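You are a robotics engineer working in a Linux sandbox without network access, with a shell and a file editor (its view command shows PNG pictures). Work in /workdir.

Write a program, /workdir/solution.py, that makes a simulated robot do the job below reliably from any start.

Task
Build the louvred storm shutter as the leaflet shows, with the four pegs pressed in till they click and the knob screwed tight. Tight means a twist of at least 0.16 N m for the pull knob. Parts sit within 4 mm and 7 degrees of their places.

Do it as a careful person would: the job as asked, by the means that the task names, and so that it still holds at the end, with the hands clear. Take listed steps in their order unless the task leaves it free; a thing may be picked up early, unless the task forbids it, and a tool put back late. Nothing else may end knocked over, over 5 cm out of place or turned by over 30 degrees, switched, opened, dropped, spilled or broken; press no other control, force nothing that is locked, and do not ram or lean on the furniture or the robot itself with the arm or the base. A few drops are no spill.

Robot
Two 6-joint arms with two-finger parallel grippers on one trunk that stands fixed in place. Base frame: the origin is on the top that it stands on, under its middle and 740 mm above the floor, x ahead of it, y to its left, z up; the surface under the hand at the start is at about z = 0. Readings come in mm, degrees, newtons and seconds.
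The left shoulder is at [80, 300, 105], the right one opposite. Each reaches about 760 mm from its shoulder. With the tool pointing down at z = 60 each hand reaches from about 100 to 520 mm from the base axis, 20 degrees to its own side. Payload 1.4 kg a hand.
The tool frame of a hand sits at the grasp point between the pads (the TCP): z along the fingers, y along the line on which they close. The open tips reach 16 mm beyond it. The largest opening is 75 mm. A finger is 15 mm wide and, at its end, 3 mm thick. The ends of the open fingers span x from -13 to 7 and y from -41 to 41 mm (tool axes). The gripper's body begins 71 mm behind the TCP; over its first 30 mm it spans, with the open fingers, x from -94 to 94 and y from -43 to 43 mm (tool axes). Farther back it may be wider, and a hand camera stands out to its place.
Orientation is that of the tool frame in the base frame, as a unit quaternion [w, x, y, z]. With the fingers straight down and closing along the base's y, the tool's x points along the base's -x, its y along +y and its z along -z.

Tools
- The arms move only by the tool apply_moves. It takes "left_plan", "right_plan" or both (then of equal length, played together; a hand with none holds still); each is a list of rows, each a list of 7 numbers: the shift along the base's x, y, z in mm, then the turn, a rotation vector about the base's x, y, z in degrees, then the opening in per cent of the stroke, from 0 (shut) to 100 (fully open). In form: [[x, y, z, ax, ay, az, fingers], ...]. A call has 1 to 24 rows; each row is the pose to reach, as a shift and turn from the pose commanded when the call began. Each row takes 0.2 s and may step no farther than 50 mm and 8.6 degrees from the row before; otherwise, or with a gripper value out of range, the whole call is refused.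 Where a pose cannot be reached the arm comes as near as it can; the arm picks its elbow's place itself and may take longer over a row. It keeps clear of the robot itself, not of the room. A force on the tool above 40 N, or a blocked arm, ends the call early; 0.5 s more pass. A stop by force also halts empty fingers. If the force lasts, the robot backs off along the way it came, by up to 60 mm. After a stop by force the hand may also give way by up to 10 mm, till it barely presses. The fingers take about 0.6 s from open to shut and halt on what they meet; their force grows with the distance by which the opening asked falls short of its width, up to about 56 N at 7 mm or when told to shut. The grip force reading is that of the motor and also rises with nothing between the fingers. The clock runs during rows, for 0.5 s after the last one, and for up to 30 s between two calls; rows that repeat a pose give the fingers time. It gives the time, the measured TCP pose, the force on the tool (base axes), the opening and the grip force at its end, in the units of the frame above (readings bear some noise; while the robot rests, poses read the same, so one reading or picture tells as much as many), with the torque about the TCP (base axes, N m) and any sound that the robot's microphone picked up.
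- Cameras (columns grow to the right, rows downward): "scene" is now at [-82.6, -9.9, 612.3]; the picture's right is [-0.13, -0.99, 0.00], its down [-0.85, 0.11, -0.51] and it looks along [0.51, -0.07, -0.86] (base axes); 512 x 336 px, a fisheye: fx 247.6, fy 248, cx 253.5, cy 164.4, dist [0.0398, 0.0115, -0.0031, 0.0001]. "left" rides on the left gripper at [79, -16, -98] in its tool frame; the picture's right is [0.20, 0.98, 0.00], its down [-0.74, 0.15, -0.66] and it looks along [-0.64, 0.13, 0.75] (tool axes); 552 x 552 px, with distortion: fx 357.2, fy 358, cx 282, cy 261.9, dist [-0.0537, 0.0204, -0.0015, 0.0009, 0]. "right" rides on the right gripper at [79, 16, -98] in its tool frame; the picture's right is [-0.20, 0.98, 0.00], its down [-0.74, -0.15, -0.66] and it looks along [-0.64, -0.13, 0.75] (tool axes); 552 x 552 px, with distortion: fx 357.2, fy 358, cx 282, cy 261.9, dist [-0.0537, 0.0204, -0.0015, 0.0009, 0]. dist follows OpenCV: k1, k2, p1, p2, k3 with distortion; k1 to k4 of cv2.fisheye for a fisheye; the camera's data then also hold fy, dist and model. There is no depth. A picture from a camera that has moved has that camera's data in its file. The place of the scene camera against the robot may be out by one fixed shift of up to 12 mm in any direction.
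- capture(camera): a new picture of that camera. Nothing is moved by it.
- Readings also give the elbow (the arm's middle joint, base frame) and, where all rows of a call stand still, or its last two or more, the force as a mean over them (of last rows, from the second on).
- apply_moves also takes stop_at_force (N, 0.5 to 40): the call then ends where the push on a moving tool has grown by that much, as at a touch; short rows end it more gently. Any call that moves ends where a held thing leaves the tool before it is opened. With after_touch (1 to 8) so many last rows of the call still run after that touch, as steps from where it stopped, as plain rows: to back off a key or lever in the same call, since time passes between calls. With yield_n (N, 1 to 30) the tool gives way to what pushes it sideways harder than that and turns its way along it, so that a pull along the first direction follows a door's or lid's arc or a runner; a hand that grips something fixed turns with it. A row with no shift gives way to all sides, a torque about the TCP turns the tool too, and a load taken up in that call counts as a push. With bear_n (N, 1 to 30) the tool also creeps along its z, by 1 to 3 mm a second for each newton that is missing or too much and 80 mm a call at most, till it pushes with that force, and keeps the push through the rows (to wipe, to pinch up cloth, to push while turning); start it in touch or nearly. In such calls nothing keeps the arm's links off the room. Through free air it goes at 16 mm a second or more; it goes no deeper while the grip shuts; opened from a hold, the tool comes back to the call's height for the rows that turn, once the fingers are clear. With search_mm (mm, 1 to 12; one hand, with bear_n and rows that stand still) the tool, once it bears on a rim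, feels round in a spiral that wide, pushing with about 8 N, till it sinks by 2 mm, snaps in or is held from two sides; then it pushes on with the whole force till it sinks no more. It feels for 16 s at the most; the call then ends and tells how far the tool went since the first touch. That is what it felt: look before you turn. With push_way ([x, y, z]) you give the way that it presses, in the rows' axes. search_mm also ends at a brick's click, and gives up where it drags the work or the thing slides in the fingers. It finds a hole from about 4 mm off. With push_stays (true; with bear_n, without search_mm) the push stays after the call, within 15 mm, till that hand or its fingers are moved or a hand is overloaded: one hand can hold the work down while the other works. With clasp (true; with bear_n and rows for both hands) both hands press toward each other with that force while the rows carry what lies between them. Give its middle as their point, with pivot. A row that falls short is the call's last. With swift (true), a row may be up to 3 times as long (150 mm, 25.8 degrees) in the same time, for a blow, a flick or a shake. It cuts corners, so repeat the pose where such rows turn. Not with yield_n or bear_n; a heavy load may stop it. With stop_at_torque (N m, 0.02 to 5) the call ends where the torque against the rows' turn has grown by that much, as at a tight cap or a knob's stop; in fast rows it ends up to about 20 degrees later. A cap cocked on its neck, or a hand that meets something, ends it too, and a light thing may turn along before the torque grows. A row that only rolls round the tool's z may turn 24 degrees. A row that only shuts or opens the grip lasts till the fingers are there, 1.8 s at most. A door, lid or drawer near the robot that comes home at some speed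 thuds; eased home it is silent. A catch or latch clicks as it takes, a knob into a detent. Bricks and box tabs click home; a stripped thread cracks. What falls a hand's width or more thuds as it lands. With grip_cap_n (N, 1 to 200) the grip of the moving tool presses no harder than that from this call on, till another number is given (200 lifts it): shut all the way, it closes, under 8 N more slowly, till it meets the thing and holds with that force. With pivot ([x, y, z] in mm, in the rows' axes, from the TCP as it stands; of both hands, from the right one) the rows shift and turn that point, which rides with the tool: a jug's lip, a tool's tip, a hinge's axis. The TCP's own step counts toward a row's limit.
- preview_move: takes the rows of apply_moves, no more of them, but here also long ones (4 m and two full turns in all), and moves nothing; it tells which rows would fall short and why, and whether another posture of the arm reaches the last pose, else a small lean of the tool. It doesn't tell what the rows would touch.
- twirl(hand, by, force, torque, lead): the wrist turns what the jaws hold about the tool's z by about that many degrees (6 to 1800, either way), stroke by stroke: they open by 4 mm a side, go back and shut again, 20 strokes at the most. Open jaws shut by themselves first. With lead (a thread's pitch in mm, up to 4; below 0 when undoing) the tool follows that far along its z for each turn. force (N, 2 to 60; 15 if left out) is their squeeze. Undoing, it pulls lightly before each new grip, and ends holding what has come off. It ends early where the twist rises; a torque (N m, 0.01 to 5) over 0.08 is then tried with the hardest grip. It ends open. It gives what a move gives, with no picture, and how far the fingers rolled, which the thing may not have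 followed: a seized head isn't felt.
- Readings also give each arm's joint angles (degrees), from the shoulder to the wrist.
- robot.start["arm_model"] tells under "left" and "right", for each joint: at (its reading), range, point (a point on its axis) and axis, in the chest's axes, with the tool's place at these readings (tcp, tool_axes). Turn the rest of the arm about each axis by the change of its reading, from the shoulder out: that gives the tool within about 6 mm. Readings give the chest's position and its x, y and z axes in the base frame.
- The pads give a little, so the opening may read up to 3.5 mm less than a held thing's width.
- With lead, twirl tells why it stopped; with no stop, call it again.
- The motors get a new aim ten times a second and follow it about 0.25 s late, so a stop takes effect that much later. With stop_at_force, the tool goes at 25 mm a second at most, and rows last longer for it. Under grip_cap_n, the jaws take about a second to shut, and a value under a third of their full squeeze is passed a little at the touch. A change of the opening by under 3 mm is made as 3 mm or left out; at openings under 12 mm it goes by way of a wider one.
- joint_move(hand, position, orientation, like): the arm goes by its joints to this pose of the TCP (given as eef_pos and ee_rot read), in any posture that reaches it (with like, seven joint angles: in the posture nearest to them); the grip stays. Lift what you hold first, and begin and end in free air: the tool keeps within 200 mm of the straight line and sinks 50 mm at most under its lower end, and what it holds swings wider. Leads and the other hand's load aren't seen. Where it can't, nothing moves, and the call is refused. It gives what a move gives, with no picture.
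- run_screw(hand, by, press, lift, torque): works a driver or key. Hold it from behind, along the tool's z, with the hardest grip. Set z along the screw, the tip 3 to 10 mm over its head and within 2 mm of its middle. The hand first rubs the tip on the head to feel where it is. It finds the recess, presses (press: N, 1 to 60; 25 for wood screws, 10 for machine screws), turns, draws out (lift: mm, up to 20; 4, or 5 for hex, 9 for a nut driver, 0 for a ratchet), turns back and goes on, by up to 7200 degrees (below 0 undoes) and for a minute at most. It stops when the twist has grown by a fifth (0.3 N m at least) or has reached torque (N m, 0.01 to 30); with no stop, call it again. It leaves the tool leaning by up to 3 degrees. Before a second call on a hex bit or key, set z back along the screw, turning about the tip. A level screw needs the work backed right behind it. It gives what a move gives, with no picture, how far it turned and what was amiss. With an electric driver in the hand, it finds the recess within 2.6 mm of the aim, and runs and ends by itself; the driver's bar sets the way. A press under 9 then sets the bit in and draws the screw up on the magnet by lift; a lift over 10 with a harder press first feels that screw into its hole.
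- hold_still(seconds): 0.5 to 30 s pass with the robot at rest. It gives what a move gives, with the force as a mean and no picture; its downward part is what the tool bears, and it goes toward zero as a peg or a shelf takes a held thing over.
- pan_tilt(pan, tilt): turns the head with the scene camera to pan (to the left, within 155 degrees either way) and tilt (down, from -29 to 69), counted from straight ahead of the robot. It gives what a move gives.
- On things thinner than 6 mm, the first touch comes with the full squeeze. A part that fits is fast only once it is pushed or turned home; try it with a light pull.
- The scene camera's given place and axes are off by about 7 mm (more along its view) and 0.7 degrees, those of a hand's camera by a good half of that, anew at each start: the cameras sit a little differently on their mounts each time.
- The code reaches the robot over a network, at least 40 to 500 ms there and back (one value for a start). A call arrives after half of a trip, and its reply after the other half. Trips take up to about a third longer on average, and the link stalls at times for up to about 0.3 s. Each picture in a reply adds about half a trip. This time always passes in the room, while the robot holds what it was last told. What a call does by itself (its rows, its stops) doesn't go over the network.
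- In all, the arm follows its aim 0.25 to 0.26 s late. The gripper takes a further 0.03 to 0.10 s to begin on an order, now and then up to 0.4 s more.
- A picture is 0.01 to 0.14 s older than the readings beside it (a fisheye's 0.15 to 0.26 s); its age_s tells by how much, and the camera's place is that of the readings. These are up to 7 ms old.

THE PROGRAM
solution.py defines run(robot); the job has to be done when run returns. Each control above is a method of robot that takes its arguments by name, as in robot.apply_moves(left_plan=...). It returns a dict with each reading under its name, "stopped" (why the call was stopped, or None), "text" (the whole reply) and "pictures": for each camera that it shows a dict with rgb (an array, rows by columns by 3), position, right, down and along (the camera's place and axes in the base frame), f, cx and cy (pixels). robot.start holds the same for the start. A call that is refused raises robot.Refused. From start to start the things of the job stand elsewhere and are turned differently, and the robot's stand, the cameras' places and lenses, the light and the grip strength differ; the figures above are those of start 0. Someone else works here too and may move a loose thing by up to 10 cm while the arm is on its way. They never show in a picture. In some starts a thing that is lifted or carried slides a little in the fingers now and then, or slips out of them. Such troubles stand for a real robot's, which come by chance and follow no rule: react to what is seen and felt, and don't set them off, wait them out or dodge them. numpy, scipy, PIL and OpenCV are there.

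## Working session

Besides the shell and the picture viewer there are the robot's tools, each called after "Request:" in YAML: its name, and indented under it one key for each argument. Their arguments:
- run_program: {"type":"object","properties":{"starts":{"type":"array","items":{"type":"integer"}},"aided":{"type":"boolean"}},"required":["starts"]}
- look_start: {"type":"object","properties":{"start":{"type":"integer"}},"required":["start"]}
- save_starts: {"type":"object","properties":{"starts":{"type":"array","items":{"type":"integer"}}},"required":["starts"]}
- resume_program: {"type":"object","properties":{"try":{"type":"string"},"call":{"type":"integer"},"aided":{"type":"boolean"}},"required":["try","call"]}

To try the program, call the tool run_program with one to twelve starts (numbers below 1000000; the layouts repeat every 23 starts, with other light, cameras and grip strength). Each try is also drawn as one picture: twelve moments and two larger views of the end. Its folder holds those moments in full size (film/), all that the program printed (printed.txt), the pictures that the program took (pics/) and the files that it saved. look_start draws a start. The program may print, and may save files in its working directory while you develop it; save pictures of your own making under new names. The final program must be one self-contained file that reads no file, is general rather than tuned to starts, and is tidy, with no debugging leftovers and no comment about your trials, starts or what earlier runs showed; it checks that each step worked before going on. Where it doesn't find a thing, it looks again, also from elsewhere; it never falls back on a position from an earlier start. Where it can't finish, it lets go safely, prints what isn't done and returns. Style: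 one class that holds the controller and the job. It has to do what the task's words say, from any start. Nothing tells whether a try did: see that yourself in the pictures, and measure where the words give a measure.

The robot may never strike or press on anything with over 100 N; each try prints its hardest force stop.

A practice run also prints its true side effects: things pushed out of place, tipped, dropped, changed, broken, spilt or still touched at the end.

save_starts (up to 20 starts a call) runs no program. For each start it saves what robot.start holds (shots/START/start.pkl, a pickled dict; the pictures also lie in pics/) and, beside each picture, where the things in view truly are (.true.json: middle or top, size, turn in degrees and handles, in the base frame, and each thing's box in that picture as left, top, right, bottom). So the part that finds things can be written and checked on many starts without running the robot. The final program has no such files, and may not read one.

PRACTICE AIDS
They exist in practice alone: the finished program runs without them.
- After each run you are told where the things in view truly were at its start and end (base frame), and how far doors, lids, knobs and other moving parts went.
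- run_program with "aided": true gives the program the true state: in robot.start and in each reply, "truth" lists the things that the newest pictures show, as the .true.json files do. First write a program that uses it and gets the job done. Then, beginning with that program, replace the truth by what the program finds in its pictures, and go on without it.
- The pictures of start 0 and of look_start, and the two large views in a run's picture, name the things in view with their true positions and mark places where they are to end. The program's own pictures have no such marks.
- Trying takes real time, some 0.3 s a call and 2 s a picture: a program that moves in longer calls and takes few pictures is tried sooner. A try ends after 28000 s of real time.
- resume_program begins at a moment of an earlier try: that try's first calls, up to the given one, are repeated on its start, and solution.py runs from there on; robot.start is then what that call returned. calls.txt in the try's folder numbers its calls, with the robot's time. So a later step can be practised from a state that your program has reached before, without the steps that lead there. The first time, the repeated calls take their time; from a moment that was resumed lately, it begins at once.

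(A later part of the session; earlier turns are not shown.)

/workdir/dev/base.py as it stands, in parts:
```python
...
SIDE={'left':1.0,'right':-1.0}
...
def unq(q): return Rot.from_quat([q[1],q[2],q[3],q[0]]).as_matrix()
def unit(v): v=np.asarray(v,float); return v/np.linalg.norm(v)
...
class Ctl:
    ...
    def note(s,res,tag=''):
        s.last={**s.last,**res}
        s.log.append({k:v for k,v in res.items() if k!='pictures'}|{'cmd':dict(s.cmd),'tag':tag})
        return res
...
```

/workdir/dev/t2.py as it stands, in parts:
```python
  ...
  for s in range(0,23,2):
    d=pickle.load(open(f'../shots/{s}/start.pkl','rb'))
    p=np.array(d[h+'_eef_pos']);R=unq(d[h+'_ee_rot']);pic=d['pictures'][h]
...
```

View /workdir/v/a.png

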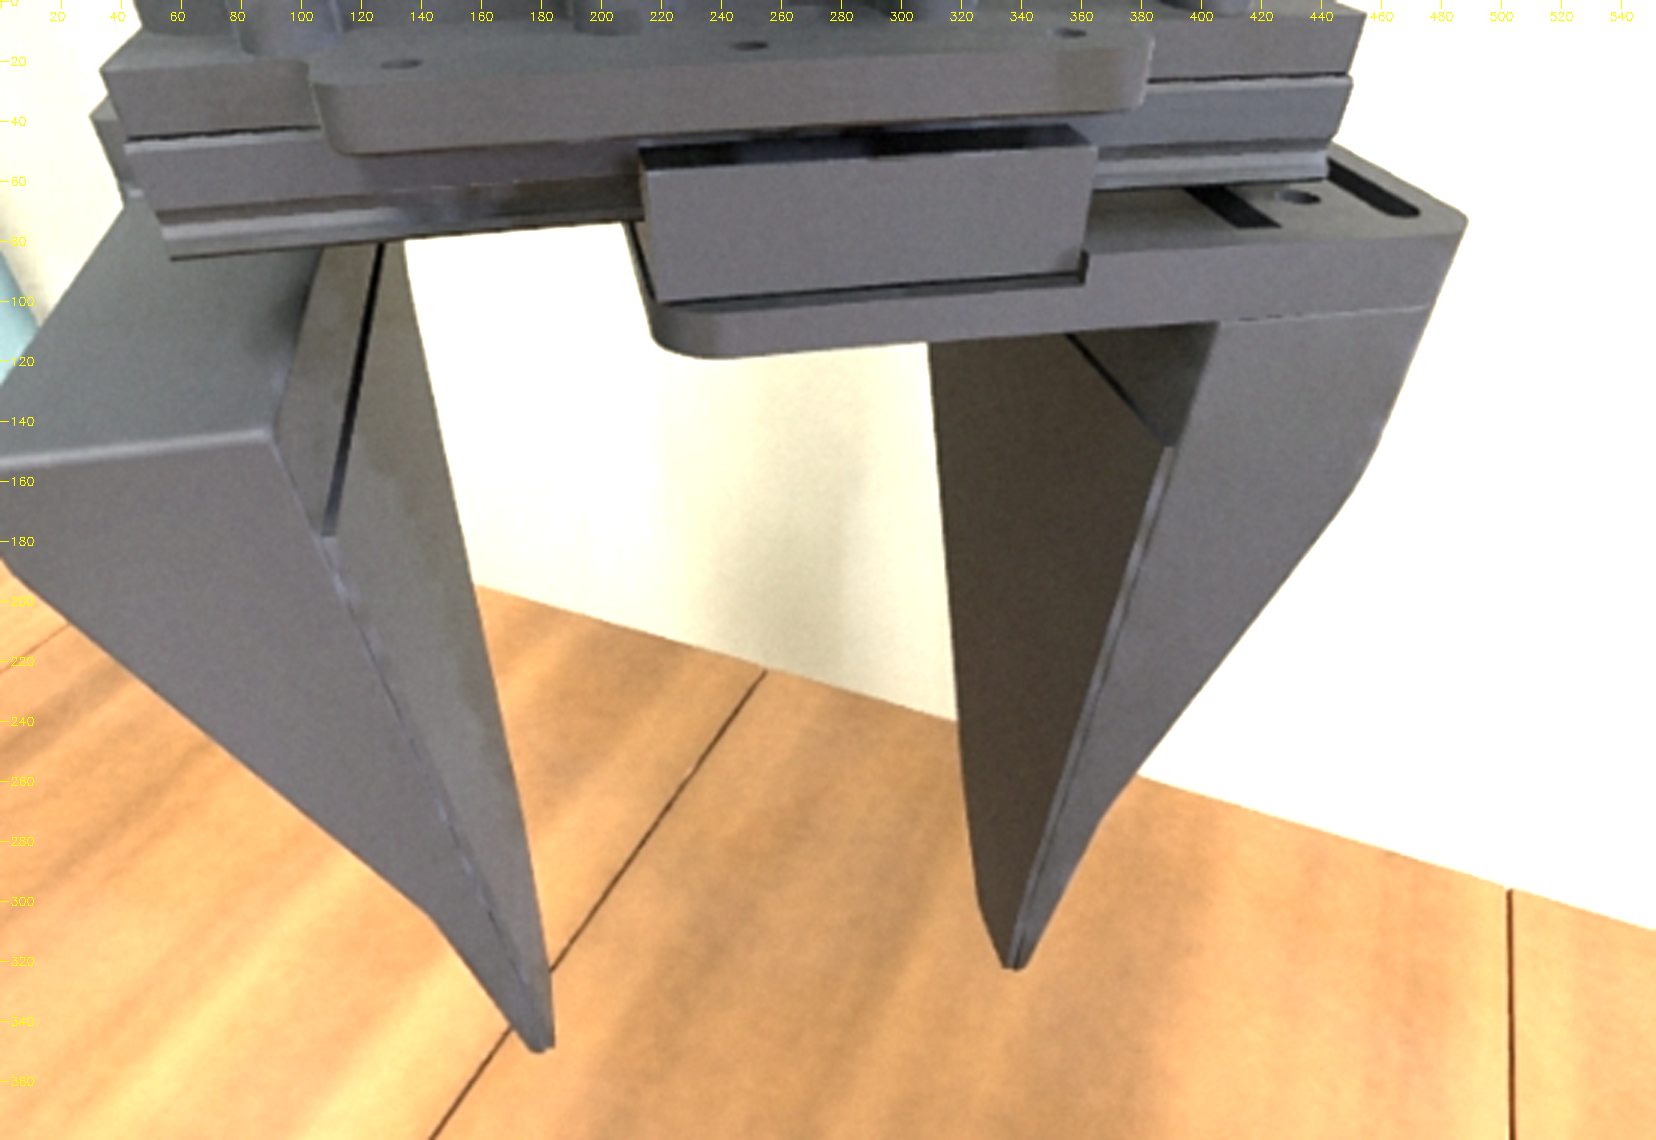

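View /workdir/v/b.png

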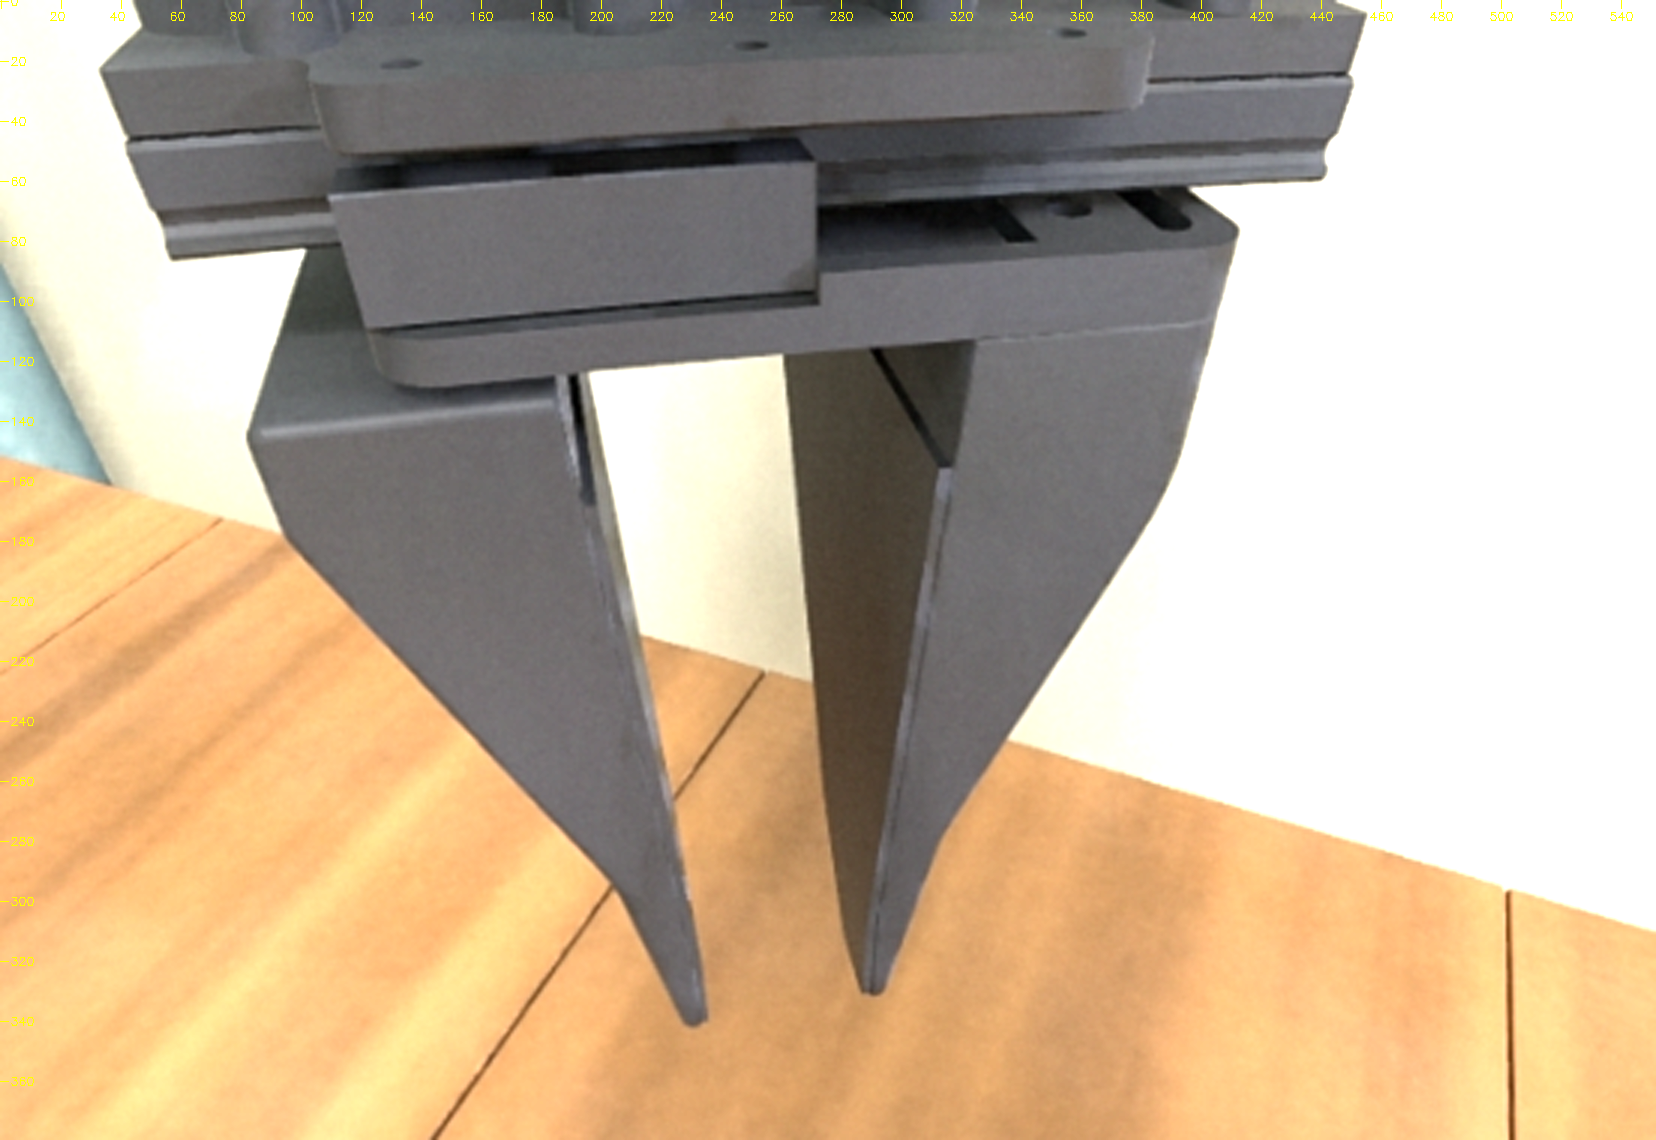

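View /workdir/v/c.png

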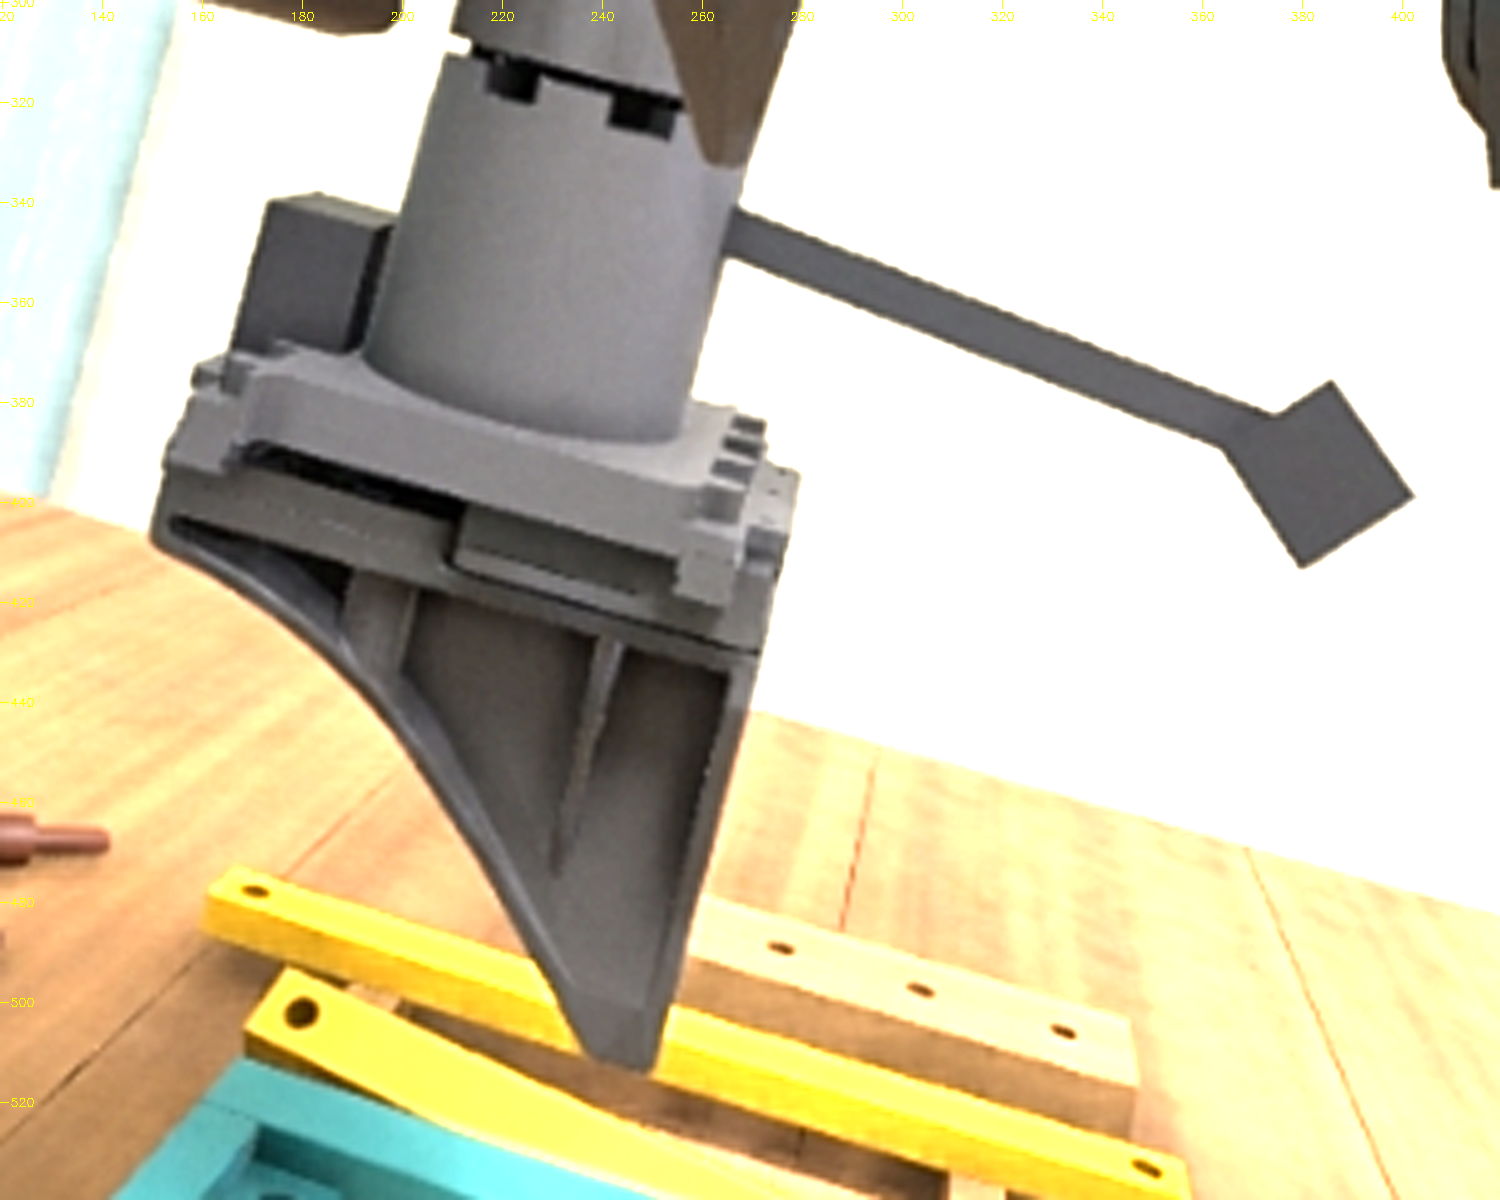

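```bash
cd /workdir/dev; cat > t3.py <<'E'
from base import *
import json
# nominal mount from the given data
for h in SIDE:
    Ps=[];Rs=[]
    import glob
    for f in glob.glob('../runs/00[45]*/data.pkl'):
        for s in pickle.load(open(f,'rb'))['shots']:
            if s['cam']!=h: continue
            p=np.array(s['read'][h+'_eef_pos']);R=unq(s['read'][h+'_ee_rot']);pic=s['pic']
            Ps.append(R.T@(pic['position']-p)); Rs.append(R.T@np.c_[pic['right'],pic['down'],pic['along']])
    print(h,np.mean(Ps,0),np.std(Ps,0)); M=Rot.from_matrix(Rs).mean(); print(M.as_matrix().round(4).tolist(), (Rot.from_matrix(Rs)*M.inv()).magnitude().max()*57)
    print(np.array(Ps)[:8])
C=np.mean(Ps,0);Rc=M.as_matrix()
K=np.array([[357.2,0,282],[0,358,261.9],[0,0,1]]);D=np.array([-0.0537,0.0204,-0.0015,0.0009,0])
def ray(X,Y):
    uv=np.array([[[551-(X/3-.33),551-(Y/3-.33)]]]); n=cv2.undistortPoints(uv,K,D)[0,0]; return unit(Rc@np.r_[n,1])
pts={'A tip out':(1,532,1050,685,1023),'A tip in':(1,555,1047,708,1020),'A kink':(1,430,917,614,886),'A shoulder':(1,8,568,288,542),'A top in':(1,272,432,553,403),'A pad top':(1,328,537,588,505),
'B tip in':(-1,1003,967,862,993),'B tip out':(-1,1026,968,882,993),'B kink':(-1,1100,820,943,836),'B shoulder':(-1,1360,483,1168,495),'B padfar':(-1,979,905,846,935),'B pad top':(-1,1168,445,943,466),'B carr':(-1,1468,219,1239,230),'B carr in':(-1,680,355,400,383),'B box1':(-1,645,172,330,196),'B box2':(-1,1095,147,817,161),'B box3':(-1,659,301,367,329)}
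for k,(s,a,b,c,d) in pts.items():
    o1=C-[0,s*56.1/2,0];o2=C-[0,s*18.9/2,0];r1=ray(a,b);r2=ray(c,d)
    t=np.linalg.lstsq(np.c_[r1,-r2],o2-o1,rcond=None)[0]
    print(k,(o1+r1*t[0]+o2+r2*t[1])/2,np.linalg.norm(o1+r1*t[0]-o2-r2*t[1]).round(2))
E
python3 t3.py
```

```text
left [ 78.7  -16.16 -97.3 ] [0.67 0.62 0.33]
[[0.2035, -0.7381, -0.6433], [0.9791, 0.1534, 0.1337], [-0.0, -0.6571, 0.7538]] 0.21843057200955704
[[ 77.79 -16.76 -96.97]
 [ 77.88 -16.27 -97.26]
 [ 77.73 -16.67 -97.07]
 [ 78.02 -16.25 -97.23]
 [ 78.15 -16.19 -97.1 ]
 [ 78.07 -16.43 -97.16]
 [ 78.96 -15.2  -97.89]
 [ 79.82 -15.28 -97.7 ]]
right [ 78.51  16.62 -98.28] [0.32 0.61 0.21]
[[-0.2025, -0.7386, -0.6431], [0.9793, -0.1529, -0.1328], [-0.0003, -0.6566, 0.7542]] 0.22639965295592862
[[ 78.55  15.48 -98.12]
 [ 78.36  15.57 -98.22]
 [ 78.41  15.63 -98.12]
 [ 78.16  15.76 -98.24]
 [ 78.07  15.58 -98.24]
 [ 78.13  15.58 -98.24]
 [ 78.37  16.92 -97.76]
 [ 78.67  17.31 -98.41]]
A tip out [ 5.11  7.41 13.1 ] 0.09
A tip in [ 5.53  4.59 12.67] 0.08
A kink [  5.25  12.36 -14.17] 0.23
A shoulder [  6.3   29.61 -57.63] 0.55
A top in [  4.86   9.77 -64.57] 0.06
A pad top [  5.38   8.55 -56.87] 0.11
B tip in [ 4.96  3.99 13.24] 0.17
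B tip out [ 7.19  2.08 10.79] 0.03
B kink [  2.49  -5.05 -10.3 ] 0.93
B shoulder [  2.88 -21.18 -50.55] 0.6
B padfar [-5.3   3.77 13.78] 1.04
B pad top [  5.75   0.48 -57.21] 0.05
B carr [  3.71 -20.65 -72.07] 0.13
B carr in [  4.74  38.3  -66.91] 0.04
B box1 [  4.05  39.41 -77.93] 0.0
B box2 [  3.59   9.98 -77.76] 0.06
B box3 [  4.8   39.37 -70.55] 0.07
```

```bash
cd /workdir/dev; cat > t4.py <<'E'
from base import *
import json
# chroma scatter, raw and relative to the gripper's grey / the table
W=400
def plot(tag,rel):
  out=[]
  for cam in ('right','left','scene'):
    H=np.zeros((W,W))
    for s in range(23):
        d=pickle.load(open(f'../shots/{s}/start.pkl','rb'))
        im=cv2.GaussianBlur(d['pictures'][cam]['rgb'].astype(np.float32),(0,0),1)+4
        u=np.log(im[...,0]/im[...,1]);v=np.log(im[...,2]/im[...,1])
        t=(u>.15)&(u<.55)&(v<-.25)&(v>-.75)
        g=(np.median(u[500:,150:400]),np.median(v[500:,150:400])) if cam!='scene' else (0,0)
        tb=(np.median(u[t]),np.median(v[t]))
        if rel==0: print(cam,s,np.round(g,2),np.round(tb,2),np.median(im[t],0))
        o=(0,0) if rel==0 else g if rel==1 else (tb[0]-.37,tb[1]+.45)
        H+=np.histogram2d((v-o[1]).ravel(),(u-o[0]).ravel(),W,[[-2,.5],[-1.5,1]])[0]
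    H=np.log1p(H);H=cv2.applyColorMap((H/H.max()*255).astype(np.uint8),cv2.COLORMAP_INFERNO)
    for k in np.arange(-2,1.1,.5):
        cv2.putText(H,str(k),(int((k+1.5)/2.5*W),12),0,.4,(255,255,255));cv2.putText(H,str(k),(0,int((k+2)/2.5*W)),0,.4,(255,255,255))
    out.append(H)
  return np.hstack(out)
cv2.imwrite('../v/a.png',np.vstack([plot('',r) for r in range(3)]))
E
python3 t4.py
```

```text
right 0 [-0.05  0.03] [ 0.26 -0.39] [112.42  86.4   58.35]
right 1 [ 0.03 -0.05] [ 0.32 -0.45] [130.99  95.17  60.82]
right 2 [ 0.06 -0.03] [ 0.34 -0.41] [151.37 108.01  72.14]
right 3 [0.01 0.01] [ 0.3  -0.38] [137.04 101.24  69.14]
right 4 [ 0.   -0.02] [ 0.31 -0.43] [118.38  86.81  57.06]
right 5 [ 0.02 -0.04] [ 0.31 -0.41] [133.54  97.88  64.89]
right 6 [ 0.06 -0.08] [ 0.32 -0.44] [128.52  92.96  60.39]
right 7 [ 0.01 -0.04] [ 0.28 -0.39] [111.27  84.28  57.19]
right 8 [0.02 0.  ] [ 0.33 -0.4 ] [122.91  88.43  59.36]
right 9 [ 0.04 -0.04] [ 0.29 -0.39] [113.31  84.45  57.12]
right 10 [ 0.01 -0.01] [ 0.31 -0.4 ] [147.19 108.26  72.56]
right 11 [-0.01  0.  ] [ 0.29 -0.41] [120.37  89.78  59.69]
right 12 [0.01 0.01] [ 0.3 -0.4] [108.07  80.12  53.79]
right 13 [0.01 0.  ] [ 0.31 -0.41] [123.19  90.47  60.16]
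right 14 [ 0.01 -0.02] [ 0.3  -0.39] [138.28 102.09  69.3 ]
right 15 [ 0.01 -0.01] [ 0.3  -0.41] [122.2   89.96  59.64]
right 16 [ 0.05 -0.05] [ 0.34 -0.45] [124.6   87.8   55.97]
right 17 [ 0.03 -0.05] [ 0.3  -0.42] [112.32  83.48  55.42]
right 18 [-0.01  0.  ] [ 0.28 -0.37] [129.9   98.    67.74]
right 19 [ 0.03 -0.02] [ 0.34 -0.43] [116.09  82.8   53.84]
right 20 [-0.09  0.06] [ 0.22 -0.35] [114.78  91.91  65.12]
right 21 [ 0.02 -0.01] [ 0.32 -0.42] [140.55 102.18  67.53]
right 22 [-0.    0.03] [ 0.29 -0.38] [131.91  99.05  67.46]
left 0 [ 0.05 -0.01] [ 0.32 -0.4 ] [142.97 102.81  68.95]
left 1 [-0.01  0.04] [ 0.3  -0.38] [129.17  95.66  65.05]
left 2 [0.02 0.02] [ 0.3  -0.38] [154.46 113.94  77.76]
left 3 [0.01 0.01] [ 0.29 -0.37] [157.55 117.16  79.8 ]
left 4 [ 0.08 -0.04] [ 0.33 -0.42] [148.28 105.68  69.01]
left 5 [ 0.05 -0.02] [ 0.31 -0.4 ] [164.14 119.5   79.46]
left 6 [ 0.02 -0.01] [ 0.3  -0.38] [154.08 113.73  76.74]
left 7 [ 0.02 -0.01] [ 0.29 -0.39] [133.42  98.92  66.79]
left 8 [0.05 0.  ] [ 0.33 -0.4 ] [178.56 128.25  85.38]
left 9 [-0.01 -0.01] [ 0.28 -0.4 ] [116.13  87.81  59.42]
left 10 [-0.03  0.05] [ 0.26 -0.36] [122.86  94.92  66.5 ]
left 11 [0.02 0.05] [ 0.31 -0.35] [153.5  111.81  78.51]
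left 12 [0.01 0.01] [ 0.28 -0.37] [101.95  77.78  54.22]
left 13 [0.02 0.02] [ 0.31 -0.39] [141.6  103.26  69.39]
left 14 [ 0.04 -0.03] [ 0.33 -0.41] [146.53 104.31  68.5 ]
left 15 [ 0.02 -0.  ] [ 0.3  -0.41] [146.65 108.35  72.37]
left 16 [-0.   -0.01] [ 0.27 -0.39] [168.03 128.06  86.57]
left 17 [ 0.01 -0.02] [ 0.28 -0.37] [179.24 133.35  90.76]
left 18 [-0.   -0.01] [ 0.3  -0.41] [143.12 106.05  70.09]
left 19 [ 0.01 -0.01] [ 0.3  -0.39] [147.74 109.51  73.85]
left 20 [-0.01  0.02] [ 0.27 -0.37] [156.56 119.91  82.28]
left 21 [ 0.08 -0.03] [ 0.34 -0.43] [146.17 104.05  67.13]
left 22 [0.01 0.03] [ 0.3  -0.36] [127.87  94.22  65.8 ]
scene 0 [0 0] [ 0.28 -0.37] [126.87  95.31  65.5 ]
scene 1 [0 0] [ 0.29 -0.4 ] [116.5   86.85  58.27]
scene 2 [0 0] [ 0.3  -0.39] [124.4   92.15  62.05]
scene 3 [0 0] [ 0.28 -0.38] [120.61  90.43  61.31]
scene 4 [0 0] [ 0.31 -0.44] [125.07  91.92  58.69]
scene 5 [0 0] [ 0.31 -0.41] [123.15  90.45  60.1 ]
scene 6 [0 0] [ 0.34 -0.42] [118.55  84.44  55.03]
scene 7 [0 0] [ 0.3  -0.37] [119.61  88.32  60.69]
scene 8 [0 0] [ 0.31 -0.4 ] [114.14  83.54  55.88]
scene 9 [0 0] [ 0.27 -0.37] [117.76  89.37  60.99]
scene 10 [0 0] [ 0.28 -0.38] [110.81  83.    56.35]
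scene 11 [0 0] [ 0.31 -0.38] [112.46  82.16  55.6 ]
scene 12 [0 0] [ 0.3  -0.39] [111.45  82.19  54.96]
scene 13 [0 0] [ 0.3  -0.39] [123.48  91.73  61.52]
scene 14 [0 0] [ 0.31 -0.38] [126.78  93.11  63.05]
scene 15 [0 0] [ 0.33 -0.41] [138.64  99.72  66.11]
scene 16 [0 0] [ 0.29 -0.39] [113.33  84.93  57.2 ]
scene 17 [0 0] [ 0.32 -0.41] [117.71  85.75  56.34]
scene 18 [0 0] [ 0.3  -0.41] [108.56  80.86  53.68]
scene 19 [0 0] [ 0.31 -0.39] [117.68  86.    57.9 ]
scene 20 [0 0] [ 0.28 -0.38] [112.23  85.03  57.98]
scene 21 [0 0] [ 0.36 -0.43] [128.83  90.68  58.94]
scene 22 [0 0] [ 0.3 -0.4] [119.31  88.78  59.11]
```

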